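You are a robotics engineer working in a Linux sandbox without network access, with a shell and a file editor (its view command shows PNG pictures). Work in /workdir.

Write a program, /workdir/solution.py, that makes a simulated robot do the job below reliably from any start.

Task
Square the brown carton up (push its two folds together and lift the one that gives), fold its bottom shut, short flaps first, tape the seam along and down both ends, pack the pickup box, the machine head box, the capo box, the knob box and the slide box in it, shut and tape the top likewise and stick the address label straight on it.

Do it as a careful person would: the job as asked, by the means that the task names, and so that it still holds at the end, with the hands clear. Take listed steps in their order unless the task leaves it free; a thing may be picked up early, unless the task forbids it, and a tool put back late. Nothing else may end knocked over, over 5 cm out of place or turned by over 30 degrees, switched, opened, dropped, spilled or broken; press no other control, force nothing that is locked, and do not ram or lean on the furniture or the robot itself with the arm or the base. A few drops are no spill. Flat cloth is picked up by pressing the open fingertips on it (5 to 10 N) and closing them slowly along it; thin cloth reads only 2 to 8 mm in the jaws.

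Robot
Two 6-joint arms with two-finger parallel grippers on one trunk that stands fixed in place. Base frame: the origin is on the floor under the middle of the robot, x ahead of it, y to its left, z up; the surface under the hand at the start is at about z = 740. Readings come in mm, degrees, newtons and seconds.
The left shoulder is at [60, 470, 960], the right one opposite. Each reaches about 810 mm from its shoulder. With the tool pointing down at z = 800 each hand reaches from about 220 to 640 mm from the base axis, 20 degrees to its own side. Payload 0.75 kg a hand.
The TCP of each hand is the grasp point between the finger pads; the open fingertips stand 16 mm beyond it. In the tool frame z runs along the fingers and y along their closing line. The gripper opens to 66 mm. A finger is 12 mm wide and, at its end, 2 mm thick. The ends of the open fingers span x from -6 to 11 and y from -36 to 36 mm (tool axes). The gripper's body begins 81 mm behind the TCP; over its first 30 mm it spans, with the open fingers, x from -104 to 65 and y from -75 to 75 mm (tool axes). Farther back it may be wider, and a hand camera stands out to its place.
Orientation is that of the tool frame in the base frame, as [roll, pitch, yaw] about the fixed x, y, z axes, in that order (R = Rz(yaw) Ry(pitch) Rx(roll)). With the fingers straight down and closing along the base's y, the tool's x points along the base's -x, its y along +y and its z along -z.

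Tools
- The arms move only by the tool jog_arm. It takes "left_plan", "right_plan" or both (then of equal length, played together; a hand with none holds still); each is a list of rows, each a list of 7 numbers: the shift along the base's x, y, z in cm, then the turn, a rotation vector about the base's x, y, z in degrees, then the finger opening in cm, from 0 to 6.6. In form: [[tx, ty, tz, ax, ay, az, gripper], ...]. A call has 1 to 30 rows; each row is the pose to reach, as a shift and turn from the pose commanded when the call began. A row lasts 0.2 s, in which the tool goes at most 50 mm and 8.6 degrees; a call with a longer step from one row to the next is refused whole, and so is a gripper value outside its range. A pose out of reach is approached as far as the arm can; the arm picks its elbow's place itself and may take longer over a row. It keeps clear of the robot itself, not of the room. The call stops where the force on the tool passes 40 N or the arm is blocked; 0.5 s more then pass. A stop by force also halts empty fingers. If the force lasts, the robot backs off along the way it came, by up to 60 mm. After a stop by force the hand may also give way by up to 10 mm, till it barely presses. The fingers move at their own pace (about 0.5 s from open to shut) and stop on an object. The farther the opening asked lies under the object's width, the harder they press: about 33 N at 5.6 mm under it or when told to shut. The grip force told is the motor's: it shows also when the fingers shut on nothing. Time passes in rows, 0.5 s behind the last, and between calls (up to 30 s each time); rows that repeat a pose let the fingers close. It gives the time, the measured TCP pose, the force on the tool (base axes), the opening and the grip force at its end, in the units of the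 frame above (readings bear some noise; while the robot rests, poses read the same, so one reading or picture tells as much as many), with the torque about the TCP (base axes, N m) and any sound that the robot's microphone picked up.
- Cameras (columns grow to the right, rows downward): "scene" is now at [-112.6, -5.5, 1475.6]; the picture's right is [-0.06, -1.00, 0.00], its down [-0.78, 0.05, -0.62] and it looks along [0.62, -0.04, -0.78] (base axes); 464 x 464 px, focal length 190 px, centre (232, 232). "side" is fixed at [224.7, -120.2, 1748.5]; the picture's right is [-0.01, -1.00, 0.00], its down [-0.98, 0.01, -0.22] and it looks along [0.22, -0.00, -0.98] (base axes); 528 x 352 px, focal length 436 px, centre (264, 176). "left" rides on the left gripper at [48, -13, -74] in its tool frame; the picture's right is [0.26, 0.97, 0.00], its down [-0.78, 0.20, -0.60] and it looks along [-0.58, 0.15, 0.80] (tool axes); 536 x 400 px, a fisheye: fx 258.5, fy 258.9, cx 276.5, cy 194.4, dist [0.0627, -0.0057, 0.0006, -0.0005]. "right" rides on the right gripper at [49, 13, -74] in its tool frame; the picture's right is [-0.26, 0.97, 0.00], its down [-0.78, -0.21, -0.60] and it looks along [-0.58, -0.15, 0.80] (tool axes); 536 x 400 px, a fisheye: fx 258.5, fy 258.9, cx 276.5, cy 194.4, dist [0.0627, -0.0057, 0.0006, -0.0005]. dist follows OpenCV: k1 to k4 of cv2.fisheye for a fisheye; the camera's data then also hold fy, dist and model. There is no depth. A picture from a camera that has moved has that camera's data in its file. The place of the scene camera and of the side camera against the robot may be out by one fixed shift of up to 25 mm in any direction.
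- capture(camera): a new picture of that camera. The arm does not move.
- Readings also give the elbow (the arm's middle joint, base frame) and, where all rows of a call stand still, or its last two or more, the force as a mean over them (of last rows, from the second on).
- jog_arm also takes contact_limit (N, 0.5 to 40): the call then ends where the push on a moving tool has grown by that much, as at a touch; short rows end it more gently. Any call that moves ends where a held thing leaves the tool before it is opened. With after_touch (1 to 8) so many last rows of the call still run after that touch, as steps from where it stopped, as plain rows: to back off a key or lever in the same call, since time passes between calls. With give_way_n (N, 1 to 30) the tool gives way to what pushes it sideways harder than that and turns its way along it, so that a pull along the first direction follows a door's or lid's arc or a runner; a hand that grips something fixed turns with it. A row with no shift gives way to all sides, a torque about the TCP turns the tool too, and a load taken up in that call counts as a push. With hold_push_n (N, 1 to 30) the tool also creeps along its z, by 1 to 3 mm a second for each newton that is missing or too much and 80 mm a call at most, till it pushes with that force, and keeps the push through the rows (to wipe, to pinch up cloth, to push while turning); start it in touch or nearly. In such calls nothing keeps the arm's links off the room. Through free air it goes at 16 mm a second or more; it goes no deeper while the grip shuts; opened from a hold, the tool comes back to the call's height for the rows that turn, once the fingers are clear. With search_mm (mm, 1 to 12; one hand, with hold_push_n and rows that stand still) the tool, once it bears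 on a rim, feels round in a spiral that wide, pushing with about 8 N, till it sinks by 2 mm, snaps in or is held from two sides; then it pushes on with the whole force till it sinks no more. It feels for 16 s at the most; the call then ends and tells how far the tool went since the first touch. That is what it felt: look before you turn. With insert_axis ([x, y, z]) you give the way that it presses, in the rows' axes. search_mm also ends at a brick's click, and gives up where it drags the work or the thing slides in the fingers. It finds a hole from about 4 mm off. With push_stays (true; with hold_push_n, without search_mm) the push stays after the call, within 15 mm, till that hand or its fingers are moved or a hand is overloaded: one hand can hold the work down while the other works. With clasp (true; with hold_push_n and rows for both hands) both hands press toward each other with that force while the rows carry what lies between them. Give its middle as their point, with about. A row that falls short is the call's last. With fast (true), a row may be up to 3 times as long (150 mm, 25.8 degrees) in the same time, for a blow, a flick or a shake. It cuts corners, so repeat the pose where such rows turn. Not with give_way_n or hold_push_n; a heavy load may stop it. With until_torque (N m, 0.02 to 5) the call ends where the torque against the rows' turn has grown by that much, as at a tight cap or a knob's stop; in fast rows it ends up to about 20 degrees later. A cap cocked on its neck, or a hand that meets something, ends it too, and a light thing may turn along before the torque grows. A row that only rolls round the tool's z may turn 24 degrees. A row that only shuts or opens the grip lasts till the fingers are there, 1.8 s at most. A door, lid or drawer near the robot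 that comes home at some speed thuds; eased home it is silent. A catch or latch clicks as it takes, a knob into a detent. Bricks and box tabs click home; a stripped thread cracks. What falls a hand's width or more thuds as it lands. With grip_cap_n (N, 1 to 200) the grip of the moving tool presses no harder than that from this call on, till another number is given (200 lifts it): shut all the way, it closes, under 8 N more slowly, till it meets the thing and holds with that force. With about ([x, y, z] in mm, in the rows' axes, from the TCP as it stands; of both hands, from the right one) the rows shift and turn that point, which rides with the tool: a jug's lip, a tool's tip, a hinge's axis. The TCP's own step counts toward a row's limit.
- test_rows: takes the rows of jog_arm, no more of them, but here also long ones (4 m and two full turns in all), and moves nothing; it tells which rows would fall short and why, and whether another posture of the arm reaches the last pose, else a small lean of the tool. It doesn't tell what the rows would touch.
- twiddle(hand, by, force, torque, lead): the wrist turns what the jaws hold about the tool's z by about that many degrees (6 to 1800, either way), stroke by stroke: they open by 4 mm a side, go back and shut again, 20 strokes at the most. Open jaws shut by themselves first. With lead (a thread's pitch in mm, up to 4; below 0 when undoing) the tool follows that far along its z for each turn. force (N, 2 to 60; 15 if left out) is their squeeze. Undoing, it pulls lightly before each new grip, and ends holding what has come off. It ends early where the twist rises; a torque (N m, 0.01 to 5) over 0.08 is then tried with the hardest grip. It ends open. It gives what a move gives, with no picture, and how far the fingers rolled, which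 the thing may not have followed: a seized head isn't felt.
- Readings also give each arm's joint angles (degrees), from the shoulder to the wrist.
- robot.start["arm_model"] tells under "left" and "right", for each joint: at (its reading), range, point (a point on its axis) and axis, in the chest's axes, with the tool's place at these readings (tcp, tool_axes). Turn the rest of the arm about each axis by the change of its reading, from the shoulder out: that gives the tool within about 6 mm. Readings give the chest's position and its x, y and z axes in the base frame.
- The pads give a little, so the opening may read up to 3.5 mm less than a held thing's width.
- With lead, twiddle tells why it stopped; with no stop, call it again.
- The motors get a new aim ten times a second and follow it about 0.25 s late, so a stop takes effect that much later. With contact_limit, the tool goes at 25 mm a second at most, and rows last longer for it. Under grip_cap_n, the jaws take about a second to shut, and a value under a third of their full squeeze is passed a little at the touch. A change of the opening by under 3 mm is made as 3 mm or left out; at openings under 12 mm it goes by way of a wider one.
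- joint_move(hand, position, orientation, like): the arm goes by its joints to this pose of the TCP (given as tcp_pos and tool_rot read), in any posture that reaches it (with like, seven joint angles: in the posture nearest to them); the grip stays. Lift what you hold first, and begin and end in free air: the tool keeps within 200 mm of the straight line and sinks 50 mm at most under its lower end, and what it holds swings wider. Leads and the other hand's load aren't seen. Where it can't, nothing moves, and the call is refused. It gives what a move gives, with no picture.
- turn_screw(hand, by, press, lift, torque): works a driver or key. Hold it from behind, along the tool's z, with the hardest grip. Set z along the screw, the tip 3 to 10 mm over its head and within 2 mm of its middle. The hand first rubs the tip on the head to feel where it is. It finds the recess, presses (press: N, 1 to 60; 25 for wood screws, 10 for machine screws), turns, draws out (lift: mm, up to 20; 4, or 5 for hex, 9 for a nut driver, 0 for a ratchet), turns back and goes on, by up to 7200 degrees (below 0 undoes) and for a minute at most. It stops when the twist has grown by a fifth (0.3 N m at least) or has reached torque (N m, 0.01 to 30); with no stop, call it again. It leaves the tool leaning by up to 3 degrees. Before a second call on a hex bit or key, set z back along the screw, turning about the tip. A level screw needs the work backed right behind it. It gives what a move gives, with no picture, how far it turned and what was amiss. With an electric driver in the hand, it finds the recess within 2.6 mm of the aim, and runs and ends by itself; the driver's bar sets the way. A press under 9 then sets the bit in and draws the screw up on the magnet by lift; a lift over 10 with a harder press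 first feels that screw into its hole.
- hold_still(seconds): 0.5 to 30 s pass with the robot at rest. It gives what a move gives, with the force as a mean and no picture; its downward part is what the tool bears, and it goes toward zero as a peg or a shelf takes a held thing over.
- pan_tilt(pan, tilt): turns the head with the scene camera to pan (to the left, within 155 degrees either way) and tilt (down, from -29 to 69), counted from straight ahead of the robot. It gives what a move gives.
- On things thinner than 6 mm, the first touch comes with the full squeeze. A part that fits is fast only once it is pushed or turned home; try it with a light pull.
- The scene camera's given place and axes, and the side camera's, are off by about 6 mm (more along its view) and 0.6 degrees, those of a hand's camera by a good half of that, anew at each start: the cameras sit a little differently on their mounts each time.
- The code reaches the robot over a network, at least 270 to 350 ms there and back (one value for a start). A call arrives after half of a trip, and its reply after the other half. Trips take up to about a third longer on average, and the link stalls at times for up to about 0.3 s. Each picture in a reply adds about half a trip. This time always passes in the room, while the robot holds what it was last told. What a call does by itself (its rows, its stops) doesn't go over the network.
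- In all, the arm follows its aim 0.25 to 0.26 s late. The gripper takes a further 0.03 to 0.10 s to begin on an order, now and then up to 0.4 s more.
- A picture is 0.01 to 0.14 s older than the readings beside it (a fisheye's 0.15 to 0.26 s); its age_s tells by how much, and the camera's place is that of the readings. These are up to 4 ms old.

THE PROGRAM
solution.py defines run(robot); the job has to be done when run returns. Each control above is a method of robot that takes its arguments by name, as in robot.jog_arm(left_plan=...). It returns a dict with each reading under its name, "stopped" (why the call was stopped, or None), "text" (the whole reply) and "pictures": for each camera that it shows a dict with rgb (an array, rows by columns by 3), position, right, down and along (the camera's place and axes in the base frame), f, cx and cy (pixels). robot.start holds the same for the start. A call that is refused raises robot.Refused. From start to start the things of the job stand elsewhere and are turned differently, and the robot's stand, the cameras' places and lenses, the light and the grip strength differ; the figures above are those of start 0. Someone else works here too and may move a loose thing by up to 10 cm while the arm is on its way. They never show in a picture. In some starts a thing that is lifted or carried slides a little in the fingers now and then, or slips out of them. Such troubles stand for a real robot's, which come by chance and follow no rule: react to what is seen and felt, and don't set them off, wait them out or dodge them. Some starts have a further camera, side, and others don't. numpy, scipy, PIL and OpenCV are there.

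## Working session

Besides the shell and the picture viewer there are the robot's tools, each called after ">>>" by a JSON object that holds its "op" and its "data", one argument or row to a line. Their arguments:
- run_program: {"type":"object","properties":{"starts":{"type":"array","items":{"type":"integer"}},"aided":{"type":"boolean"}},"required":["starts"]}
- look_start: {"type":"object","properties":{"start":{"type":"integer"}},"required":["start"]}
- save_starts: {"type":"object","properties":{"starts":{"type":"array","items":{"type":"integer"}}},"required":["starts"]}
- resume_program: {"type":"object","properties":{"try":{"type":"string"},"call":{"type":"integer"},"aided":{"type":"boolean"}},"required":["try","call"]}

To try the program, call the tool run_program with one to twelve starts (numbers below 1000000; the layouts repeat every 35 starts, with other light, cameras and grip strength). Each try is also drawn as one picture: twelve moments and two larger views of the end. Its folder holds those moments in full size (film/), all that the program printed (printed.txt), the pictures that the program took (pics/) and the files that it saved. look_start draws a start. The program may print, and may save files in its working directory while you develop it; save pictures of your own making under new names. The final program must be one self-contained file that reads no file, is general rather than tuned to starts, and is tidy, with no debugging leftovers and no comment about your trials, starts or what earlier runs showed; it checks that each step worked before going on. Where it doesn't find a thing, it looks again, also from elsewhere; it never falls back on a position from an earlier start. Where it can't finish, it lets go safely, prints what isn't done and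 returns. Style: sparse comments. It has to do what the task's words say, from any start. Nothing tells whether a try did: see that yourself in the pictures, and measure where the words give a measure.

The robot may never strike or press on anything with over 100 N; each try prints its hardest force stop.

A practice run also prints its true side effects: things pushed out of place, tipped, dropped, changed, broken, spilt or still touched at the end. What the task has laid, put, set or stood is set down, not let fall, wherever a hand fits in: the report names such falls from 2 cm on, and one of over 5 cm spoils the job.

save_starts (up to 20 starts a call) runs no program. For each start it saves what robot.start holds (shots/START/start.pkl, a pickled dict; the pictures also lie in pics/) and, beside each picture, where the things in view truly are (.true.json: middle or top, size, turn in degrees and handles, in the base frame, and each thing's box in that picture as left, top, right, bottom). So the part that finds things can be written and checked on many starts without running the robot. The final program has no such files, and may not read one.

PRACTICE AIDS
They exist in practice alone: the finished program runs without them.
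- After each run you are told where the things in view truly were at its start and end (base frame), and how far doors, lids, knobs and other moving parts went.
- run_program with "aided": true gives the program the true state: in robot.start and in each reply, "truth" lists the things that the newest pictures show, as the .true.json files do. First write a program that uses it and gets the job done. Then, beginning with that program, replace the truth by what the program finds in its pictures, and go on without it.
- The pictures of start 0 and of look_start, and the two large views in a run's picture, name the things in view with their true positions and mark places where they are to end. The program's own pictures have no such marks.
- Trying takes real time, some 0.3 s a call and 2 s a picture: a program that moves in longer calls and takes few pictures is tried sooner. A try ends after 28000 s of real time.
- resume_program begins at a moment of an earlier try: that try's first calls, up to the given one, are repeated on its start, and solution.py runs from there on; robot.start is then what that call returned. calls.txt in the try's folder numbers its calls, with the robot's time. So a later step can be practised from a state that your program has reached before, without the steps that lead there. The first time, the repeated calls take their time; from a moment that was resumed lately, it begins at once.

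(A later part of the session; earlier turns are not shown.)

```bash
cd /workdir/dev; cat things.py sight.py aid.py stub.py
```

```text
# ---------------------------------------------------------------- the things

LONG, WIDE, HIGH, FLAP, CARD = 122.0, 82.0, 101.0, 81.0, 3.3
INNER = V(120, 80)
BOXES = {"pickup box": V(88, 52, 38), "machine head box": V(96, 52, 32), "capo box": V(78, 42, 26),
         "knob box": V(56, 40, 28), "slide box": V(72, 32, 32)}
LABEL, FEEDER = V(114, 76, 0), V(118, 120, 75)
ROLL, ROLLER = V(34.5, 8, 0), V(141, -50, 0)
# Where both hands can work on the standing carton, and the heights of its rim when it is bottom up and upright.
WORK, BOTTOM_UP, UPRIGHT = place(378, -182, TABLE, -52), HIGH + FLAP, HIGH + CARD / 2
INWARD = (EX, -EX, EY, -EY)


def cuboid(size):
    ring = np.array([(1, 1, 1), (1, -1, 1), (-1, -1, 1), (-1, 1, 1)])
    return np.array([np.roll(ring, k, 1) * side for k in range(3) for side in (1, -1)]) * np.divide(size, 2)


def drum(centre, radius, height):
    stave = cuboid((2 * radius, 0.4 * radius, height))[:4]
    return np.vstack([place(*centre, yaw) @ stave for yaw in np.arange(8) * 22.5])


def edge_points(faces, count=6):
    """Points round each face, and the directions of the edges that they lie on."""
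    along = (np.roll(faces, -1, 1) - faces)[:, :, None] / count + np.zeros((count, 1))
    return (faces[:, :, None] + along * (np.arange(count)[:, None] + 0.5)).reshape(-1, 3), along.reshape(-1, 3)


class Carton:
    """Lying, its frame is on the table under the lowest wall and its open end is toward -y.
    Standing, its frame is in the middle of the upper rim. The flaps are those of the open end."""

    def __init__(self, frame, standing=False, skew=90.0, flaps=(0, 0, 0, 0), floored=False):
        self.frame, self.standing, self.skew, self.floored = frame, standing, skew, floored
        self.flaps = np.array(flaps, float)

    @property
    def rim(self):
        if self.standing:
            return self.frame
        return self.frame @ Pose((INNER[1] * cosd(self.skew), -HIGH / 2, CARD + INNER[1] * sind(self.skew)), Rx(90))

    def faces(self):
        """Walls and flaps as rectangles, in the base frame."""
        across = INNER[1] * V(cosd(self.skew), sind(self.skew), 0)
        corner = lambda i, j: EX * INNER[0] * i + across * j
        hinges = [(corner(-1, 1), corner(-1, -1)), (corner(1, -1), corner(1, 1)),
                  (corner(-1, -1), corner(1, -1)), (corner(1, 1), corner(-1, 1))]
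        faces = []
        for k, (a, b) in enumerate(hinges):
            inward, drop = np.cross(EZ, unit(b - a)), EZ * (4 if k < 2 else 0)
            a, b = a - inward * CARD / 2, b - inward * CARD / 2
            faces.append([a - drop, b - drop, b + drop - EZ * HIGH, a + drop - EZ * HIGH])
            for base, up, angle in ((-drop, EZ, self.flaps[k]), (drop - EZ * HIGH, -EZ, 90 * self.floored)):
                out = FLAP * (up * cosd(angle) + inward * sind(angle))
                c, d = a + base + unit(b - a) * 3, b + base - unit(b - a) * 3
                faces.append([c, d, d + out, c + out])
        return self.rim @ np.array(faces)

    def skin(self):
        faces = self.faces()
        normal = np.cross(faces[:, 1] - faces[:, 0], faces[:, 2] - faces[:, 1])[:, None]
        normal *= CARD / 2 / np.linalg.norm(normal, axis=2, keepdims=True)
        return np.vstack([faces + normal, faces - normal])

    def sweep(self, way):
        """Points all over the carton as it goes along with a way's poses."""
        points = way[0].inv() @ edge_points(self.faces())[0]
        return np.vstack([pose @ points for pose in dense(way, 40, 15)])

    def block(self):
        points = self.frame.inv() @ self.faces().reshape(-1, 3)
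        low, high = points.min(0), points.max(0)
        return self.frame @ Pose((low + high) / 2), high - low + 4


def on_flap(k, angle, radius, along=0.0, off=5.0):
    """A point over the outer face of a flap, in the rim's frame."""
    inward = INWARD[k]
    hinge = -inward * LONG - EZ * 4 + EY * along if k < 2 else -inward * WIDE + EX * along
    return hinge + radius * (EZ * cosd(angle) + inward * sind(angle)) + off * (EZ * sind(angle) - inward * cosd(angle))


def gun_at(x, z, tilt):
    """The tape gun with its roller at a place over the seam, in the rim's frame."""
    R = np.stack([-EZ, EX, -EY], 1) @ Rz(-tilt)
    return Pose(V(x, 0, z) - R @ ROLLER, R)


# ---------------------------------------------------------------- pictures

BARE, BROWN, ORANGE, RED, YELLOW, BLUE, GREEN, PALE, DARK, HIDDEN = range(10)
# Chroma against the table's green: red minus green, yellow minus blue.
HUES = np.array([(BARE, 0, 0), (BROWN, .15, .13), (BROWN, .17, .2), (ORANGE, .23, .3), (ORANGE, .28, .4), (RED, .25, .12),
                 (RED, .42, .23), (YELLOW, .1, .24), (YELLOW, .16, .4), (BLUE, -.03, -.2), (GREEN, -.11, .01),
                 (PALE, .07, .02), (PALE, .055, -.06), (PALE, .04, -.1)], np.float32)
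FINGER = np.array([(-9, -2, 19), (-9, 6, 19), (-30, 40, -45), (-40, -12, -80), (26, 44, -75), (26, -6, -75), (14, 4, 19)], float)


def votes(own, behind=(BARE,)):
    """For each kind of pixel: 1 where it shows a thing, -1 where it shows what can only lie behind it."""
    table = np.zeros(10, np.float32)
    table[list(own)], table[list(behind)] = 1, -1
    return table


def table_tint(rgb):
    pixels = rgb[::2, ::2].reshape(-1, 3) + 4.0
    r, g, b = pixels.T
    return np.median(pixels[(r < 0.95 * g) & (b < 0.88 * g) & (r > 0.7 * g) & (g > 60)], axis=0)


def sample(image, pixels, how=cv2.INTER_NEAREST):
    spots = pixels.reshape(len(pixels), -1, 2).astype(np.float32)
    return cv2.remap(image, spots, None, how).reshape(pixels.shape[:-1] + image.shape[2:])


class View:
    """A picture, its pixels sorted by colour, with its camera."""

    def __init__(self, name, picture, tint):
        self.name = name
        u, _, vt = np.linalg.svd(np.stack([picture["right"], picture["down"], picture["along"]], 1))
        self.given = self.pose = Pose(picture["position"], u @ vt)
        self.f, self.c = V(picture["f"], picture.get("fy", picture["f"])), V(picture["cx"], picture["cy"]) - 0.5
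        self.k = np.array(picture["dist"], float) if picture.get("model") == "fisheye" else None
        self.colour = ((picture["rgb"] + 4.0) / tint).astype(np.float32)
        r, g, b = cv2.split(cv2.GaussianBlur(self.colour, (0, 0), 0.7))
        light = r + g + b
        hue = np.dstack([(r - g) / light, (r + g - 2 * b) / light / 1.732])
        nearest = np.argmin([((hue - known) ** 2).sum(2) for known in HUES[:, 1:]], axis=0)
        self.kind = HUES[nearest, 0].astype(np.uint8)
        self.kind[(self.kind == PALE) & (light < 3) | (light < 1.0)] = DARK
        self.dim = (self.kind == DARK) | (self.kind == BARE) & (light < 1.6)

    def bulge(self, t):
        t2 = t * t
        return 1 + t2 * (self.k[0] + t2 * (self.k[1] + t2 * (self.k[2] + t2 * self.k[3])))

    def project(self, points):
        X = (np.asarray(points, float) - self.pose.p) @ self.pose.R
        if self.k is None:
            return X[..., :2] / np.maximum(X[..., 2:], 30) * self.f + self.c
        r = np.maximum(np.hypot(X[..., 0], X[..., 1]), 1e-9)
        t = np.arctan2(r, X[..., 2])
        return X[..., :2] * (t * self.bulge(np.minimum(t, 1.6)) / r)[..., None] * self.f + self.c

    def ground(self):
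        """Where each pixel's ray meets the table's plane."""
        slopes = (np.dstack(np.indices(self.kind.shape)[::-1]) - self.c) / self.f
        if self.k is not None:
            t, r = np.linspace(0, 1.5, 200), np.linalg.norm(slopes, axis=2, keepdims=True) + 1e-9
            slopes *= np.interp(r, t * self.bulge(t), np.tan(t)) / r
        rays = slopes @ self.pose.R.T[:2] + self.pose.R[:, 2]
        return self.pose.p + rays * (self.pose.p[2] - TABLE) / np.maximum(-rays[..., 2:], 0.05)

    def zoom(self, points):
        """Pixels to the millimetre."""
        return self.f[0] / np.linalg.norm(points - self.pose.p, axis=-1)

    def hide(self, balls, outlines=()):
        """Mark the dark pixels that may show the robot itself."""
        mask = np.zeros_like(self.kind)
        for ball, pixel in zip(balls, self.project(balls[:, :3])):
            if (ball[:3] - self.pose.p) @ self.pose.R[:, 2] > ball[3]:
                cv2.circle(mask, tuple(pixel.astype(int).tolist()), int((ball[3] + 18) * self.zoom(ball[:3]) * 1.15), 1, -1)
        for outline in outlines:
            cv2.fillPoly(mask, [cv2.convexHull(self.project(edge_points(outline[None])[0]).astype(np.int32))], 1)
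        self.kind[(mask > 0) & self.dim] = HIDDEN

    def shadow(self, faces, scale=1):
        """The pixels that some faces cover."""
        mask = np.zeros(np.multiply(self.kind.shape, scale), np.uint8)
        points, along = edge_points(faces)
        corners = (self.project(points - along / 2) + 0.5) * scale - 0.5
        for polygon in np.round(corners * 16).astype(np.int32).reshape(len(faces), -1, 2):
            cv2.fillPoly(mask, [polygon], 1, shift=4)
        return mask

    def cover(self, faces, vote):
        """By how many pixels a shape covers more of its colour than of the background."""
        return cv2.calcHist([self.kind], [0], self.shadow(faces), [10], [0, 10]).ravel() @ vote

    def edges(self, faces, vote, reach):
        """Pair the points on a shape's outline with the edges seen near them.
        Gives their numbers, normals, edge pixels and weights, and the weight of those that the picture belies."""
        points, along = edge_points(faces)
        pixels = self.project(points)
        within = np.all((pixels > 4) & (pixels < V(*self.kind.shape[::-1]) - 5), axis=1)
        if not within.any():
            return None
        step = (self.project(points + along * 0.01) - pixels) * 100
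        length = np.linalg.norm(step, axis=1) + 1e-9
        normal = step[:, ::-1] * V(1, -1) / length[:, None]
        beside = sample(self.shadow(faces, 3), (pixels[:, None] + normal[:, None] * V(-0.8, -3.5, 0.8, 3.5)[:, None]) * 3 + 1)
        beside = beside.reshape(-1, 2, 2).any(2)
        index = np.flatnonzero(within & (beside[:, 0] != beside[:, 1]))
        if not len(index):
            return None
        pixels, normal = pixels[index], normal[index] * np.where(beside[index, :1], 1, -1)
        weight = np.minimum(length[index] / 10, 1.5)
        scale = np.clip(1.7 * self.zoom(points[index]), 1, 3)[:, None]
        reach = int(round(reach * np.median(scale)))
        line = lambda t: pixels[:, None] + normal[:, None] * t[..., None]
        seen = sample(vote[self.kind], line(np.arange(-reach - 4, reach + 5)))
        runs = np.lib.stride_tricks.sliding_window_view(seen, 4, axis=1).mean(2)
        inner, outer = runs[:, :-5], runs[:, 5:]
        merit = np.where((inner > 0.45) & (outer < -0.7), inner - outer - np.abs(np.arange(-reach, reach + 1)) * 0.03, -9)
        found, at = merit.max(1) > -9, merit.argmax(1) - reach
        belied = ~found & ((inner[:, reach] < -0.7) | (outer[:, reach] > 0.7))
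        colours = sample(self.colour, line(at[:, None] + np.arange(-2.5, 3)), cv2.INTER_LINEAR)
        colours -= colours[:, -1:]
        share = np.clip((colours * colours[:, :1]).sum(2) / ((colours[:, :1] ** 2).sum(2) + 1e-6), 0, 1)
        edge = line((at + np.clip(share.sum(1) - 3, -1.2, 1.2))[:, None])[:, 0]
        return index[found], (normal / scale)[found], edge[found], weight[found], weight[belied].sum()


def fit(model, spread, views, reaches=(16, 9, 5, 3, 3), start=None):
    """Match shapes to their outlines in some views. model(x) gives the shapes as (faces, votes) and may move the views;
    spread is how far each x is likely to be from zero. Gives x and the weights of the outline that is met and missed."""
    x = np.zeros(len(spread)) if start is None else start / spread
    for reach in reaches:
        shapes, pairs, missed = model(x * spread), [], 0.0
        firsts = np.cumsum([0] + [faces.size * 2 for faces, _ in shapes])
        for view in views:
            found = [(first, view.edges(*shape, reach)) for first, shape in zip(firsts, shapes)]
            found = [(first + edges[0], *edges[1:]) for first, edges in found if edges]
            if found:
                missed += sum(edges[4] for edges in found)
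                pairs.append((view, *(np.concatenate(column) for column in list(zip(*found))[:4])))
        if not pairs:
            return x * spread, 0.0, 0.0

        def gaps(x):
            points = np.vstack([edge_points(faces)[0] for faces, _ in model(x * spread)])
            return np.concatenate([((view.project(points[index]) - edge) * normal).sum(1) for view, index, normal, edge, _ in pairs])

        gap, weight = gaps(x), np.concatenate([pair[4] for pair in pairs])
        slope = np.column_stack([(gaps(x + nudge) - gap) * 1e3 for nudge in np.eye(len(x)) * 1e-3])
        step = np.zeros(len(x))
        for soft in (reach / 1.5, reach / 3, reach / 4):
            heavy = slope.T * weight / (1 + ((gap + slope @ step) / soft) ** 2)
            step = -np.linalg.solve(heavy @ slope + np.eye(len(x)), heavy @ gap + x)
        x = x + step
    near = np.abs(gap + slope @ step) < 1.8
    model(x * spread)
    return x * spread, weight[near].sum(), missed + weight[~near].sum()

import pickle
np.set_printoptions(precision=1,suppress=True,linewidth=200)
def truth(r): return {t['name']:t for t in r.get('truth',[])}
def cstate(r):
    T=truth(r); s=''
    c=T.get('brown carton')
    if c: s+=f"C{[int(x) for x in c['centre']]} yaw{c['yaw']:.0f} tilt{c['tilt']} "
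    for n,t in sorted(T.items()):
        if 'now' in t and 'carton' in n: s+=''.join(w[0] for w in n.split()[2:])+f"={t['now']:g} "
    return s
def log(*a):
    with open('log.txt','a') as f: print(*a,file=f)
def show(rig,tag,*arms):
    log(f"{tag} t{rig.reply['clock']:.0f}",*[f"{a.name[0]}{a.now.p} e{a.now.p-a.aim.p} F{a.force} w{a.width}" for a in arms],'|',cstate(rig.reply), *[l for l in rig.reply['text'].split('\n') if 'sound' in l or 'heard' in l])
def snap(rig,*cams):
    for c in cams: r=rig.robot.capture(camera=c)
    return r
def goto(rig,goals,grip=None):
    for a,p in goals.items():
        q=a.ik(p,a.q)
        if q is None: raise Trouble(f'{a.name} no ik {p.p}')
        rig.travel(a,q,grip)
CAMT={'left':Pose(V(48,-13,-74),axes(V(-0.58,0.15,0.80),x=V(0.26,0.97,0))),'right':Pose(V(49,13,-74),axes(V(-0.58,-0.15,0.80),x=V(-0.26,0.97,0)))}
def look(h,target,along,dist,up):
    return Pose(target-unit(along)*dist,axes(along,y=np.asarray(up,float)))@CAMT[h].inv()
import io, base64
class Counted:
    T={}; last=0; R=None
    def __init__(s,robot,n=0): s._r=robot; s.n=n; s.start=robot.start; s.Refused=robot.Refused
    def __getattr__(s,k):
        f=getattr(s._r,k)
        def g(**kw):
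            s.n+=1; Counted.last=s.n; r=f(**kw)
            if k!='capture': Counted.T={}; Counted.R={q:v for q,v in r.items() if q.startswith(('left','right'))}
            else:
                Counted.T.update(truth(r))
                with open('looks.pkl','ab') as o: pickle.dump((s.n,kw['camera'],Counted.R,r.get('truth')),o)
            return r
        return g
def checkpoint(name,obj,robot):
    class P(pickle.Pickler):
        def persistent_id(s,o):
            if o is robot: return 'robot'
            if isinstance(o,type) and globals().get(o.__name__) is o and o.__module__==Pose.__module__: return o.__name__
            if isinstance(o,np.ndarray) and o.dtype==np.uint8 and o.size>200000: return 'none'
    with open(f'ck_{name}.pkl','wb') as f:
        pickle.dump(robot.n,f); P(f).dump(obj)
    log('CHECKPOINT',name,robot.n)
def restore(robot):
    class U(pickle.Unpickler):
        def persistent_load(s,k): return robot if k=='robot' else None if k=='none' else globals()[k]
    f=io.BytesIO(base64.b64decode(CKPT)); robot.n=pickle.load(f)
    o=U(f).load(); rig=getattr(o,'rig',o)
    return o
def cal20(rig):
    L,R=rig.arms
    L.offset,L.shift=V(0.31,0.33,-0.47,-1.32,-0.31,-1.17),V(-3.56,-1.61,-0.31)
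    R.offset,R.shift=V(0.95,-0.05,0.29,-3.31,1.71,2.29),V(6.71,3.86,0.81)
def view(arm,target,along,dist,zmin=800,avoid=()):
    """feasible pose whose camera sits at target-along*dist and looks roughly at target"""
    best=None
    for extra in (0,40,80,120,160,220):
      for roll in range(-180,180,20):
        for ax in (0,15,30,-15):
          for ay in (0,20,-20):
            P=look(arm.name,target,along,dist+extra,EZ if abs(unit(along)[2])<0.95 else EX)
            C=P@CAMT[arm.name]; C=C@Pose((0,0,0),Rz(roll)@Rx(-ax)@Ry(ay)); P=C@CAMT[arm.name].inv()
            pts=P@np.array([[0,36,16],[0,-36,16],[65,0,-62],[-104,0,-100],[-104,0,-150],[0,75,-81],[0,-75,-81],[0,0,-200.]])
            if pts[:,2].min()<zmin: continue
            q=arm.ik(P,arm.q)
            if q is None or np.any(q<Q_LOW+5) or np.any(q>Q_HIGH-5): continue
            if any(clearance(arm.balls(q),b)<10 for b in avoid): continue
            cost=extra*0.5+abs(roll)*0.2+abs(ax)+abs(ay)+np.abs(q-arm.q).max()*0.1
            if best is None or cost<best[0]: best=(cost,P)
      if best: return best[1]
    raise Trouble('no view')
def start_for(arm,poses):
    ok=[q for q in arm.postures(poses[0]) if arm.follow(dense(poses),q) is not None]
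    return min(ok,key=lambda q:np.abs(q-arm.q).max(),default=None)
DRY=False
def why(rig,arm,poses,ignore=()):
    poses=dense(poses)
    if not arm.postures(poses[0]): print('no posture; wrist dist',np.linalg.norm(poses[0].p-poses[0].R[:,2]*HAND-arm.shoulder))
    for first in arm.postures(poses[0]):
        path=arm.follow(poses,first)
        if path is None: print('cannot follow from',first); continue
        Q=np.array(path); gaps={}
        for n in rig.room:
            if n in ignore: continue
            g=gauge([rig.room[n]]); gaps[n]=round(min(g(arm.balls(q)).min() for q in path))
        o=rig.other(arm); gaps['arm']=round(min(clearance(arm.balls(q),o.balls(o.q)) for q in path))
        print(Q[0],Q[-1],'slack',round(min((Q-Q_LOW).min(),(Q_HIGH-Q).min())),'jerk',round(np.abs(np.diff(Q,axis=0)).max(initial=0)),{k:g for k,g in gaps.items() if g<25})
def explain(rig,arm,plans,ignore=(),beside=None):
    out=[]
    for plan in plans:
        poses=dense(sum(plan,[])); rs=[]
        for first in arm.postures(poses[0]):
            path=arm.follow(poses,first)
            if path is None:
                k=next(i for i in range(len(poses)) if arm.follow(poses[:i+1],first) is None); rs.append((-50,f'follow{k}/{len(poses)}'+('far' if np.linalg.norm(poses[k].p-poses[k].R[:,2]*HAND-arm.shoulder)>603 else ''))); continue
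            Q=np.array(path); B=[arm.balls(q) for q in path]; A=np.vstack(B); g={n:gauge([b])(A).min() for n,b in rig.room.items() if not n.startswith(ignore)}
            g['clutter']=(rig.room.clutter.query(A[:,:3])[0]-A[:,3]).min(); g['elbow']=min(map(arm.elbow_room,B)); S=np.minimum(Q-Q_LOW,Q_HIGH-Q).min(0); g[f'q{S.argmin()}']=S.min()-8; g['jerk']=21-np.abs(np.diff(Q,axis=0)).max(initial=0)
            if beside is not None: g['arm']=clearance(A,beside)+10
            k=min(g,key=g.get); rs.append((g[k],f'{k}{g[k]:.0f}'))
        out.append(max(rs,default=(-99,'far' if np.linalg.norm(poses[0].p-poses[0].R[:,2]*HAND-arm.shoulder)>603 else 'limits')))
    return ' '.join(dict.fromkeys(s for _,s in sorted(out,reverse=True)))[:200]
def note(job,tag,*arms,roller=False):
    rig=job.rig; F=job.carton.frame; x=''
    if roller: x=f"roller{F.inv()@(job.right.now@job.hold.inv()@ROLLER)} {job.heard().count('rip')}rip {'snap'*job.heard().count('snap')}"
    log(f"{tag} #{rig.robot.n}",*[f"{a.name[0]} e{F.R.T@(a.now.p-a.aim.p)} F{F.R.T@a.force} w{a.width:.0f}" for a in arms],x,'|',re.sub(r' (bw|rw)=[-0-9.]*','',cstate(rig.reply)))
def check(name,m,*more):
    T=Counted.T; s=f"  see {name} #{Counted.last} {m.met:.0f}/{m.missed:.0f}"; p=m.thing
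    if name=='carton':
        g=lambda n: T.get('brown carton '+n,{}).get('now'); fl=('left','right','back','front') if p.floored and p.standing else ('left','right','front','back'); t=T.get('brown carton inside')
        s+=f" {p.frame.p} {p.frame.yaw:.0f} {'S' if p.standing else 'L'} skew {p.skew:.0f}({g('left wall')}) flaps {np.round(p.flaps)}({[g(n+(' top flap' if p.floored else ' bottom flap')) for n in fl]})"
        if t:
            G=place(*t['top'][:2],TABLE,t['yaw']); fr=G@Pose((82*cosd(p.skew),0,0)) if p.standing else G@Pose((0,-44 if p.floored else 44,0))
            s+=f" err{(p.frame.p-fr.p)[:2]} {wrap(p.frame.yaw-fr.yaw):.1f}"
    elif p is not None:
        k,o,per={'gun':('red tape gun',0,360),'label':('address label',90,360)}.get(name,(name,0,180)); t=T.get(k)
        s+=f" {p.p} {p.yaw:.0f}"+(f" err{p.p-t['centre']} {wrap(p.yaw-t['yaw']-o,per):.1f}" if t else '')+' '+' '.join(str(np.round(a,1)) for a in more)
    log(s)
class Blind(Eyes):
    def see(s,*n): return []
    def survey(s):
        T=truth(s.rig.robot.start); s.top=GRID[...,0]>245; s.free=(GRID[...,0]>262)&(GRID[...,0]<680)&(GRID[...,1]<560); pts=[]
        for n,t in T.items():
            if n in BOXES: s.put_box(n,place(*t['centre'],t['yaw']))
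        t=T['address label']; s.put_label(place(*t['centre'],t['yaw']+90)); t=T.get('red tape gun',dict(centre=(540,-560,769),yaw=5)); s.put_gun(place(*t['centre'],t['yaw']))
        t=T['brown carton inside']; s.carton=Carton(place(*t['top'][:2],TABLE,t['yaw'])@Pose((0,44,0)),skew=2); s.expect()
        P=s.rig.robot.start.get('clutter')
        if P is not None: s.room.clutter=cKDTree(P[0]); s.free=P[1]
    def look_at_gun(s): return s.gun
    def look_at_label(s): return s.label
    def label_on_feeder(s): return False
    def label_on_carton(s,p): return True
    def seam_taped(s): return True
    def gun_in_hand(s,arm,hold,v=None): return hold
    def look_at_boxes(s,v=None): pass
    def look_at_box(s,n,arm): return s.boxes[n]
    def box_in_hand(s,n,arm,hold): return hold
    def look_at_carton(s,v=None): s.expect(); return s.carton
FIRST=0
def run(robot):
    global Eyes
    if DRY: Eyes=Blind
    robot=Counted(robot)
    job=restore(robot) if CKPT else Job(robot)
    if DRY: job.eyes.__class__=Blind
    steps=job.steps()
    for k in range(FIRST if FIRST else getattr(job,'next',0),min(len(steps),LAST+1)):
        log('=====',k,steps[k][0],'t',job.rig.reply['clock'],'call',robot.n); 
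        try: steps[k][1]()
        except Trouble as e:
            if DRY: raise
            print('TROUBLE',k,e); return
        job.next=k+1; checkpoint(str(k+1),job,robot)
```

```bash
cd /workdir/dev; cat eyes.py
```

```text
# ---------------------------------------------------------------- finding the things

CARTON_VOTES, FINGER_VOTES = votes([BROWN], (BARE, PALE)), votes([DARK, HIDDEN], range(DARK))
LABEL_VOTES, GUN_VOTES = votes([PALE], (BARE, DARK, BROWN, ORANGE)), votes([RED, ORANGE])
BOX_KINDS = dict(zip(BOXES, (DARK, RED, BLUE, YELLOW, GREEN)))
# The looks of things: their parts as (faces, votes).
FLAT = [(Carton(Pose((-WIDE, 0, 0)), skew=2).skin(), CARTON_VOTES)]
GUN = [(np.vstack([drum(ROLL, 53.6, 49), cuboid((129, 20, 30)) + V(-90, -18, -1)]), GUN_VOTES)]
HELD_GUN = [(np.vstack([GUN[0][0], place(107, -13, 0, -61.3) @ cuboid((106, 1, 48)), drum(ROLLER, 11, 48)]),
             votes([RED, ORANGE, BROWN], (BARE, PALE)))]
STICKER = [(cuboid(LABEL)[:1], LABEL_VOTES)]
DISPENSER = STICKER + [(cuboid(FEEDER) + V(26, 0, -FEEDER[2] / 2), votes([DARK]))]
FINGERTIP = np.array([(-1.5, 0, 16), (8.7, 0.2, 16), (14.8, 15.5, -16), (-12.2, 2.7, -16)])
GRID = np.dstack(np.meshgrid(np.arange(150.0, 900, 5), np.arange(-950.0, 700, 5), [0.0], indexing="ij"))
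CAMERAS = ("scene", "side", "left", "right")
# How far the cameras' mounts, and the arms' joints and feet, may be off.
ERRORS = np.r_[[12, 12, 12, .5, .5, .5] * 2, [1.5, 1.5, 1.5, .25, .25, .25] * 2, [.8, .8, .8, 2.5, 2.5, 2.5, 4, 4, 4] * 2]


def slid(pose, x):
    return pose @ place(x[0], x[1], 0, x[2])


def posed(pose, parts):
    return [(pose @ faces, vote) for faces, vote in parts]


def box_looks(name, size, behind=(BARE,)):
    return [(cuboid(size), votes([BOX_KINDS[name]], behind))]


def both_fingers(points, opening):
    return np.array([(points + EY * opening / 2) * V(1, side, 1) for side in (1, -1)])


def cells(points):
    return (points[..., 1::-1] - GRID[0, 0, 1::-1]) / 5


def charted(chart, points):
    return sample(chart.astype(np.uint8), cells(points)) > 0


def patch(points):
    """The convex part of the map that some points span."""
    return cv2.fillPoly(np.zeros(GRID.shape[:2], np.uint8), [cv2.convexHull(np.round(cells(points)).astype(np.int32))], 1) > 0


def tally(views, vote, z):
    """A map of the table: the mean vote of the views on each point at a height."""
    total, count = 0.0, 0.5
    for view in views:
        kind = sample(view.kind + 1, view.project(GRID + EZ * z))
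        total = total + np.r_[0, vote][kind]
        count = count + ((kind > 0) & (kind != HIDDEN + 1))
    return total / count


def empty(views, points):
    """Which points some view looks through to the bare table."""
    bare = lambda view: cv2.erode((view.kind == BARE).astype(np.uint8), np.ones((3, 3)))
    return sum(sample(bare(view), view.project(points)) for view in views) > len(views) // 12


def peaks(chart, size, among):
    """The places on a map that stand out as blobs of a size, the clearest first."""
    chart = ndimage.gaussian_filter(chart, size / 25) - ndimage.gaussian_filter(np.maximum(chart, 0), size / 7)
    tops = among & (chart == ndimage.maximum_filter(chart, int(size / 8)))
    return GRID[tops][np.argsort(-chart[tops])]


class Match:
    """Where a thing was found, and how much of its outline the pictures bear out and belie."""

    def __init__(self, thing, met, missed):
        self.thing, self.met, self.missed = thing, met, missed
        self.score, self.share = met - missed, met / (met + missed + 1)


def best(matches):
    return max(matches, key=lambda match: match.score, default=Match(None, 0, 0))


def locate(parts, guesses, views, reaches=(16, 9, 5, 3, 3)):
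    """The best match of a thing that rests on something, from some first guesses."""
    def match(guess, reaches):
        x, met, missed = fit(lambda x: posed(slid(guess, x), parts), V(25, 25, 15), views, reaches)
        return Match(slid(guess, x), met, missed)
    if len(guesses) > 1:
        cover = lambda guess: sum(view.cover(*part) for view in views for part in posed(guess, parts))
        guesses = sorted(guesses, key=cover, reverse=True)[:max(2, len(guesses) // 3)]
        guesses = [best(match(guess, reaches[:-1]) for guess in guesses).thing]
    return match(guesses[0], reaches)


def in_hand(parts, tool, hold, views, spread):
    """How a held thing has settled between the fingers: the tool in its frame."""
    moved = lambda x: hold @ Pose(x[:3], turn(x[3:])).inv()
    x, met, missed = fit(lambda x: posed(tool @ moved(x).inv(), parts), spread, views, (16, 12, 9, 5, 3, 3))
    return Match(moved(x), met, missed)


def varied(carton, x):
    return Carton(slid(carton.frame, x), carton.standing, np.clip(carton.skew + x[3], 1, 130), carton.flaps + x[4:], carton.floored)


def leeway(carton):
    """How far the carton's place, skew and flaps may differ from what is expected."""
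    return V(20, 20, 8, 1e-3 if carton.floored else 5, *[12 if carton.skew > 60 else 1e-3] * 4)


def match_carton(carton, views):
    x, met, missed = fit(lambda x: [(varied(carton, x).skin(), CARTON_VOTES)], leeway(carton), views, (16, 10, 6, 4, 3, 3))
    return Match(varied(carton, x), met, missed)


def brown_covered(carton, views):
    skin = carton.skin()
    return sum(view.cover(skin, CARTON_VOTES) / (np.count_nonzero(view.kind == BROWN) + 3000) for view in views)


def grope_for_carton(carton, views):
    """A first guess at a carton that is far from what was expected."""
    merit = lambda x: brown_covered(varied(carton, x), views) - np.abs(x).sum() / 5000
    x, steps = np.zeros(8), np.diag([30, 30, 8, 12, 15, 15, 15, 15])
    for span in (4, 4, 3, 2):
        for k in range(8):
            if leeway(varied(carton, x))[k] > 1:
                tries = [x + steps[k] * n for n in range(-2 * span, 2 * span + 1) if k > 2 or abs(n) <= span]
                x = max((y for y in tries if np.all(np.abs(carton.flaps + y[4:] - 30) < 75)), key=merit, default=x)
        steps = steps * 0.7
    return varied(carton, x)


class Eyes:
    def __init__(self, rig):
        self.rig, self.room, self.arms = rig, rig.room, {arm.name: arm for arm in rig.arms}
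        pictures = rig.robot.start["pictures"]
        self.tints = {name: table_tint(picture["rgb"]) for name, picture in pictures.items()}
        self.fixed = [name for name in CAMERAS[:2] if name in pictures]
        self.lens = {name: arm.raw.inv() @ V(*pictures[name]["position"]) for name, arm in self.arms.items()}
        self.mounts, self.errors = {name: Pose() for name in CAMERAS}, np.zeros(len(ERRORS))
        self.nominal = dict(self.mounts)
        self.boxes, self.sizes = {}, dict(BOXES)
        self.carton = self.last_seen = self.label = self.gun = self.top = self.free = None
        self.aside = np.zeros(3)

    # -- cameras

    def see(self, *names):
        views = []
        for name in names or (*self.fixed, *self.arms):
            view = View(name, self.rig.robot.capture(camera=name)["pictures"][name], self.tints[name])
            fingers, arm = (), self.arms.get(name)
            if arm:
                view.q, view.opening, view.tool = arm.q_now, arm.width, arm.raw
                fingers = arm.now @ both_fingers(FINGER, arm.width)
            self.seat(view)
            view.hide(np.vstack([other.balls(other.q_now)[:11 if other is arm else None] for other in self.rig.arms]), fingers)
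            if self.top is not None:
                self.hide_floor(view)
            views.append(view)
        return views

    def hide_floor(self, view):
        ground = view.ground()
        view.kind[(view.kind == BROWN) & (ground[..., 0] < 420) & ~charted(self.top, ground)] = HIDDEN

    def seat(self, view):
        view.pose = view.given @ self.mounts[view.name]
        if view.name in self.arms:
            arm = self.arms[view.name]
            view.pose = arm.true(view.q) @ arm.fk(view.q).inv() @ view.pose

    def facing(self, arm, eye, target, roll):
        """The tool pose that puts a hand's camera at a point, with the target clear of the fingers."""
        sight = Pose(self.lens[arm.name], axes(V(-0.3, 0.08 * arm.side, 0.95), x=EX))
        return Pose(eye, axes(target - eye, x=-EZ) @ Rz(roll)) @ sight.inv()

    def aim(self, arm, target, eyes):
        rolls = (0, 30, -30, 60, -60, 90, -90, 135, -135, 180)
        self.rig.begin(arm, [[[self.facing(arm, eye, target, roll)]] for eye in eyes for roll in rolls], 66)

    def stand_back(self, *arms):
        for arm in arms or self.rig.arms:
            eye = (V(340, 240, 1090) if arm.side > 0 else V(330, -560, 1130)) + self.aside
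            if np.linalg.norm(arm.aim @ self.lens[arm.name] - eye) > 45 or arm.grip < 66:
                self.aim(arm, WORK.p + EZ * 90, [eye, eye + V(-30, 30 * arm.side, 20)])

    def lost(self, name):
        """The next look will be from elsewhere."""
        self.aside = Rz(self.rig.dice.uniform(0, 360)) @ V(70, 0, 0)
        return Mishap(f"the {name} isn't to be seen")

    # -- the survey

    def survey(self):
        """Find the things, the errors of the arms and cameras, and the free room."""
        self.room.update(low=(Pose((500, 0, 760)), (600, 2000, 200)), tall=(Pose((850, 0, 870)), (440, 2000, 280)))
        self.stand_back()
        for _ in range(3):
            views = self.see()
            self.find_table(views[:len(self.fixed)])
            flat = self.search(FLAT, TABLE, 260, views[:len(self.fixed)], range(-120, 60, 30), reaches=(12, 8, 5, 3)).thing
            for arm in self.rig.arms:
                far = V(470, 170, TABLE) if arm.side > 0 else V(520, -560, TABLE)
                near, between, last = (flat.p + (far - flat.p) * share for share in (0.1, 0.5, 0.9))
                views += self.tour(arm, [near, between if arm.side > 0 else (flat.p + V(450, 100, TABLE)) / 2, last])
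                self.stand_back(arm)
            if self.take_stock(views, flat):
                del self.room["low"], self.room["tall"]
                return
        raise Trouble("not all things of the job are to be seen")

    def tour(self, arm, targets):
        """Pictures from a hand in many postures."""
        low, high = (V(200, -40, 990), V(500, 380, 1130)) if arm.side > 0 else (V(200, -620, 990), V(520, -60, 1130))
        other, dice, views = self.rig.other(arm), self.rig.dice, []
        for _ in range(400):
            eye, target = dice.uniform(low, high), targets[len(views) % len(targets)]
            if len(views) < 9 and np.linalg.norm(eye - target) < 480:
                pose = self.facing(arm, eye, target, 100 * len(views) + dice.uniform(-40, 40))
                cost, _, path = self.rig.choose(arm, [[[pose]]], (), other.balls(other.q))
                if cost < 8:
                    self.rig.travel(arm, path[0], 66)
                    views += self.see(arm.name)
        return views

    def find_table(self, views):
        bare = ndimage.binary_opening(tally(views, votes([BARE], ()), TABLE) > 0.3, iterations=2)
        patches = ndimage.label(bare)[0]
        large = bare & (np.bincount(patches.ravel())[patches] > 300)
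        if not large.any():
            raise Trouble("the table isn't to be seen")
        self.top = patch(GRID[large])

    def search(self, parts, z, size, views, yaws, anchor=np.zeros(3), among=True, count=1, reaches=(16, 9, 5, 3, 3)):
        """Look for a thing all over the table. Its first part has a blob of some size at the anchor."""
        spots = peaks(tally(views, parts[0][1], z + anchor[2]), size, self.top & among)[:count]
        return best(locate(parts, [place(*spot[:2], z, yaw) @ Pose(-anchor * V(1, 1, 0)) for yaw in yaws], views, reaches)
                    for spot in spots)

    def find_mount(self, views):
        """Where a hand's camera sits against its fingertips."""
        views = [copy(view) for view in views]

        def model(x):
            for view in views:
                view.pose = view.tool.inv() @ view.given @ Pose(x[:3], turn(x[3:]))
            return [(both_fingers(FINGERTIP, views[0].opening), FINGER_VOTES)]
        x = fit(model, V(5, 5, 5, .15, .15, .15), views, (9, 5, 3, 2, 1))[0]
        return Pose(x[:3], turn(x[3:]))

    def calibrate(self, views, things, reaches):
        """Fit the errors of the cameras and arms together with the places of some things, each a (pose, parts)."""
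        def model(x):
            for name, k in zip(CAMERAS, range(0, 24, 6)):
                self.mounts[name] = self.nominal[name] @ Pose(x[k:k + 3], turn(x[k + 3:k + 6]))
            for arm, k in zip(self.rig.arms, (24, 33)):
                arm.offset, arm.shift = x[k:k + 6], x[k + 6:k + 9]
            for view in views:
                self.seat(view)
            return sum((posed(slid(pose, x[42 + 3 * k:]), parts) for k, (pose, parts) in enumerate(things)), [])
        x, met, missed = fit(model, np.r_[ERRORS, [20, 20, 5] * len(things)], views, reaches,
                             np.r_[self.errors, [0, 0, 0] * len(things)])
        self.errors = x[:42]
        return Match([slid(thing[0], x[42 + 3 * k:]) for k, thing in enumerate(things)], met, missed)

    def take_stock(self, views, flat):
        for name in self.arms:
            self.nominal[name] = self.find_mount([view for view in views if view.name == name][::2])
        for attempt in range(6):
            self.errors = ERRORS * self.rig.dice.normal(size=len(ERRORS)) * min(attempt, 0.8)
            match = self.calibrate(views, [(flat, FLAT)], (70, 50, 35, 20, 12, 8, 4))
            if match.share > 0.87:
                break
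        else:
            return False
        flat, = match.thing
        self.find_table(views)
        self.carton = self.last_seen = Carton(flat @ Pose((-WIDE, 0, 0)), skew=2)
        self.expect()
        found = [self.search_gun(views), self.search_label(views)]
        if min(match.share for match in found) < 0.5:
            return False
        self.put_gun(found[0].thing)
        self.put_label(found[1].thing)
        found += [self.search_box(name, BOXES[name], views) for name in BOXES]
        if min(match.share for match in found) < 0.5:
            return False
        looks = [FLAT, GUN, STICKER] + [box_looks(name, size) for name, size in BOXES.items()]
        whole = self.calibrate(views, list(zip([flat] + [match.thing for match in found], looks)), (10, 5, 3, 3))
        flat, gun, label, *boxes = whole.thing
        self.expect(frame=flat @ Pose((-WIDE, 0, 0)))
        self.put_gun(gun)
        self.put_label(label)
        for name, box in zip(BOXES, boxes):
            self.put_box(name, box)
        log('stock', round(whole.share, 2), [(round(m.met), round(m.missed)) for m in found])
        if whole.share > 0.75:
            self.map_clutter(views)
        return whole.share > 0.75

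    def map_clutter(self, views):
        """All that isn't seen to be empty, and is none of the job's things, is to be kept off."""
        top = ndimage.binary_erosion(self.top, iterations=3)
        self.free = top & (empty(views, GRID + EZ * TABLE) | self.under(("carton", "gun", "feeder", *BOXES), 24))
        solid, points = ndimage.binary_opening(top & ~self.free)[::2, ::2], [np.zeros((1, 3))]
        for height in range(5, 280, 10):
            level = GRID[::2, ::2] + EZ * (TABLE + height)
            solid = solid & ~empty(views, level)
            points.append(level[ndimage.binary_opening(solid, np.ones((2, 2)))])
        self.room.clutter = cKDTree(np.vstack(points))

    def under(self, names, margin):
        """The part of the map that some of the room's blocks stand on."""
        return np.any([np.all(np.abs(pose.inv() @ GRID)[..., :2] < np.divide(size, 2)[:2] + margin, axis=2)
                       for name, (pose, size) in self.room.items() if name.startswith(names)], axis=0)

    def besides(self, *names):
        region = ndimage.binary_erosion(self.top, iterations=3) if self.free is None else ndimage.binary_dilation(self.free, iterations=4)
        return region & ~self.under(names, 5)

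    # -- the gun and the label

    def put_gun(self, gun):
        self.gun = gun
        self.room.update({"gun": (gun @ Pose(ROLL), (108, 108, 58)), "gun handle": (gun @ Pose((0, -35, 0)), (310, 58, 40))})

    def search_gun(self, views):
        return self.search(GUN, TABLE + 29, 110, views, range(0, 360, 30), ROLL + EZ * 20, self.besides("feeder"), 3)

    def look_at_gun(self):
        views = self.see(*self.fixed, "right")
        match = locate(GUN, [self.gun], views)
        if match.share < 0.7:
            match = best([match, self.search_gun(views)])
        check('gun', match)
        if match.share < 0.55:
            raise self.lost("tape gun")
        self.put_gun(match.thing)
        return self.gun

    def gun_in_hand(self, arm, hold, views=None):
        match = in_hand(HELD_GUN, arm.now, hold, views or self.see(), V(6, 2, 6, 2.5, 8, 2.5))
        check('gun', Match(arm.now @ match.thing.inv(), match.met, match.missed), hold.gap(match.thing))
        return match.thing if match.share > 0.5 else hold

    def put_label(self, label):
        self.label = label
        self.room["feeder"] = (label @ Pose((14, 0, -37)), (142, 120, 76))

    def search_label(self, views):
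        match = self.search(DISPENSER, TABLE + FEEDER[2], 90, views, range(-90, 91, 30), among=self.besides("gun"), count=6)
        return locate(STICKER, [match.thing], views, (5, 3, 3)) if match.thing else match

    def look_at_label(self):
        views = self.see()
        match = locate(STICKER, [self.label], views)
        if match.share < 0.6:
            match = best([match, self.search_label(views)])
        check('label', match)
        if match.share < 0.5:
            raise self.lost("label")
        self.put_label(match.thing)
        return self.label

    def label_on_feeder(self):
        match = locate(STICKER, [self.label], self.see(), (5, 3, 3))
        check('label', match, 0)
        return match.share > 0.6 and match.met > 15

    def label_on_carton(self, spot):
        match = locate(STICKER, [spot], self.see())
        check('label', match, (spot.inv() @ match.thing).p, (spot.inv() @ match.thing).yaw)
        return match.share > 0.5

    # -- the boxes

    def put_box(self, name, box):
        self.boxes[name] = place(*box.p[:2], TABLE + self.sizes[name][2] / 2, box.yaw)
        self.room[name] = (self.boxes[name], self.sizes[name])

    def search_box(self, name, size, views):
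        others = [other for other in self.boxes if other != name and BOX_KINDS[name] == DARK]
        return self.search(box_looks(name, size), TABLE + size[2] / 2, BOXES[name][0], views, range(0, 180, 30), EZ * size[2] / 4,
                           self.besides("feeder", "gun", *others), 20 if BOX_KINDS[name] == DARK else 3)

    def find_box(self, name, views, anywhere=False):
        """False where a box isn't where it was; or, looked for anywhere, nor elsewhere on the table on any of its sides."""
        size = self.sizes[name]
        match = locate(box_looks(name, size), [self.boxes[name]], views)
        doubtful = match.missed > 0.4 * match.met + 3
        for order in ([0, 1, 2], [0, 2, 1], [1, 2, 0]) if doubtful and anywhere else ():
            other = self.search_box(name, BOXES[name][order], views)
            if other.share > 0.6 and other.score > max(4, 1.15 * match.score):
                match, size = other, BOXES[name][order]
        check(name, match, size)
        if doubtful and not anywhere:
            return False
        if match.share > 0.55 and match.met > 4:
            self.sizes[name] = size
            self.put_box(name, match.thing)
        return match.share > 0.55 or match.missed < 3

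    def look_at_boxes(self, views=None):
        views = views or self.see()
        astray = [name for name in reversed(BOXES) if name in self.boxes and not self.find_box(name, views)]
        if astray:
            self.stand_back()
            views = self.see()
        for name in astray:
            if not self.find_box(name, views, True) and not self.find_box(name, views + self.hunt(name), True):
                raise self.lost(name)

    def hunt(self, name):
        """Pictures from both sides of the place where a box was."""
        target, views = self.boxes[name].p, []
        for arm in self.rig.arms:
            eyes = [target + unit(arm.shoulder - target) * V(far, far, 0) + EZ * 330 for far in (100, 180, 260, 340)]
            with suppress(Mishap):
                self.aim(arm, target, eyes)
                views += self.see(arm.name)
            self.stand_back(arm)
        return views

    def look_at_box(self, name, arm):
        return self.boxes[name] if self.find_box(name, self.see(*self.fixed, arm.name), True) else None

    def box_in_hand(self, name, arm, hold):
        match = in_hand(box_looks(name, self.sizes[name], (BARE, BROWN)), arm.now, hold, self.see(*self.fixed, arm.name),
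                        V(8, 1, 8, 1.5, 8, 1.5))
        check(name, Match(arm.now @ match.thing.inv(), match.met, match.missed), hold.gap(match.thing))
        return match.thing if match.share > 0.7 and match.met > 12 else hold

    # -- the carton

    def expect(self, **state):
        self.carton = Carton(**{**vars(self.carton), **state})
        self.room["carton"] = self.carton.block()

    def look_at_carton(self, views=None):
        views = views or self.see()
        match = match_carton(self.carton, views)
        for guess in (self.carton, self.last_seen):
            if match.share < 0.9:
                other = match_carton(grope_for_carton(guess, views), views)
                gain = brown_covered(other.thing, views) - brown_covered(match.thing, views)
                log('    alt', round(gain, 3), round(other.share, 2), round(match.share, 2))
                match = other if gain > 0.015 and other.share > match.share - 0.03 else match
        check('carton', match, views)
        if match.share < 0.6:
            raise self.lost("carton")
        self.carton = self.last_seen = match.thing
        self.expect()
        return self.carton

    def seam_taped(self):
        """Whether the flaps lie shut, and tape shows along the seam and on both end walls."""
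        views = self.see()
        carton = self.look_at_carton(views)
        strips = [(EZ, [(x + dx, y, 2) for dx in range(-20, 21, 5) for y in (-12, 12)]) for x in (-95, -45, 0, 45, 95)]
        strips += [(EX * end, [(end * (LONG + 2), y, z) for y in range(-14, 15, 4) for z in (-12, -17, -22)]) for end in (1, -1)]

        def shown(normal, points):
            points = carton.frame @ np.array(points, float)
            return max((np.mean(sample(view.kind, view.project(points[None])) == ORANGE) for view in views
                        if unit(view.pose.p - points[0]) @ carton.frame.R @ normal > 0.25), default=1)
        shares = [shown(*strip) for strip in strips]
        log('TAPE', np.round(shares, 2).tolist(), carton.flaps)
        return carton.flaps[2:].min() > 75
```

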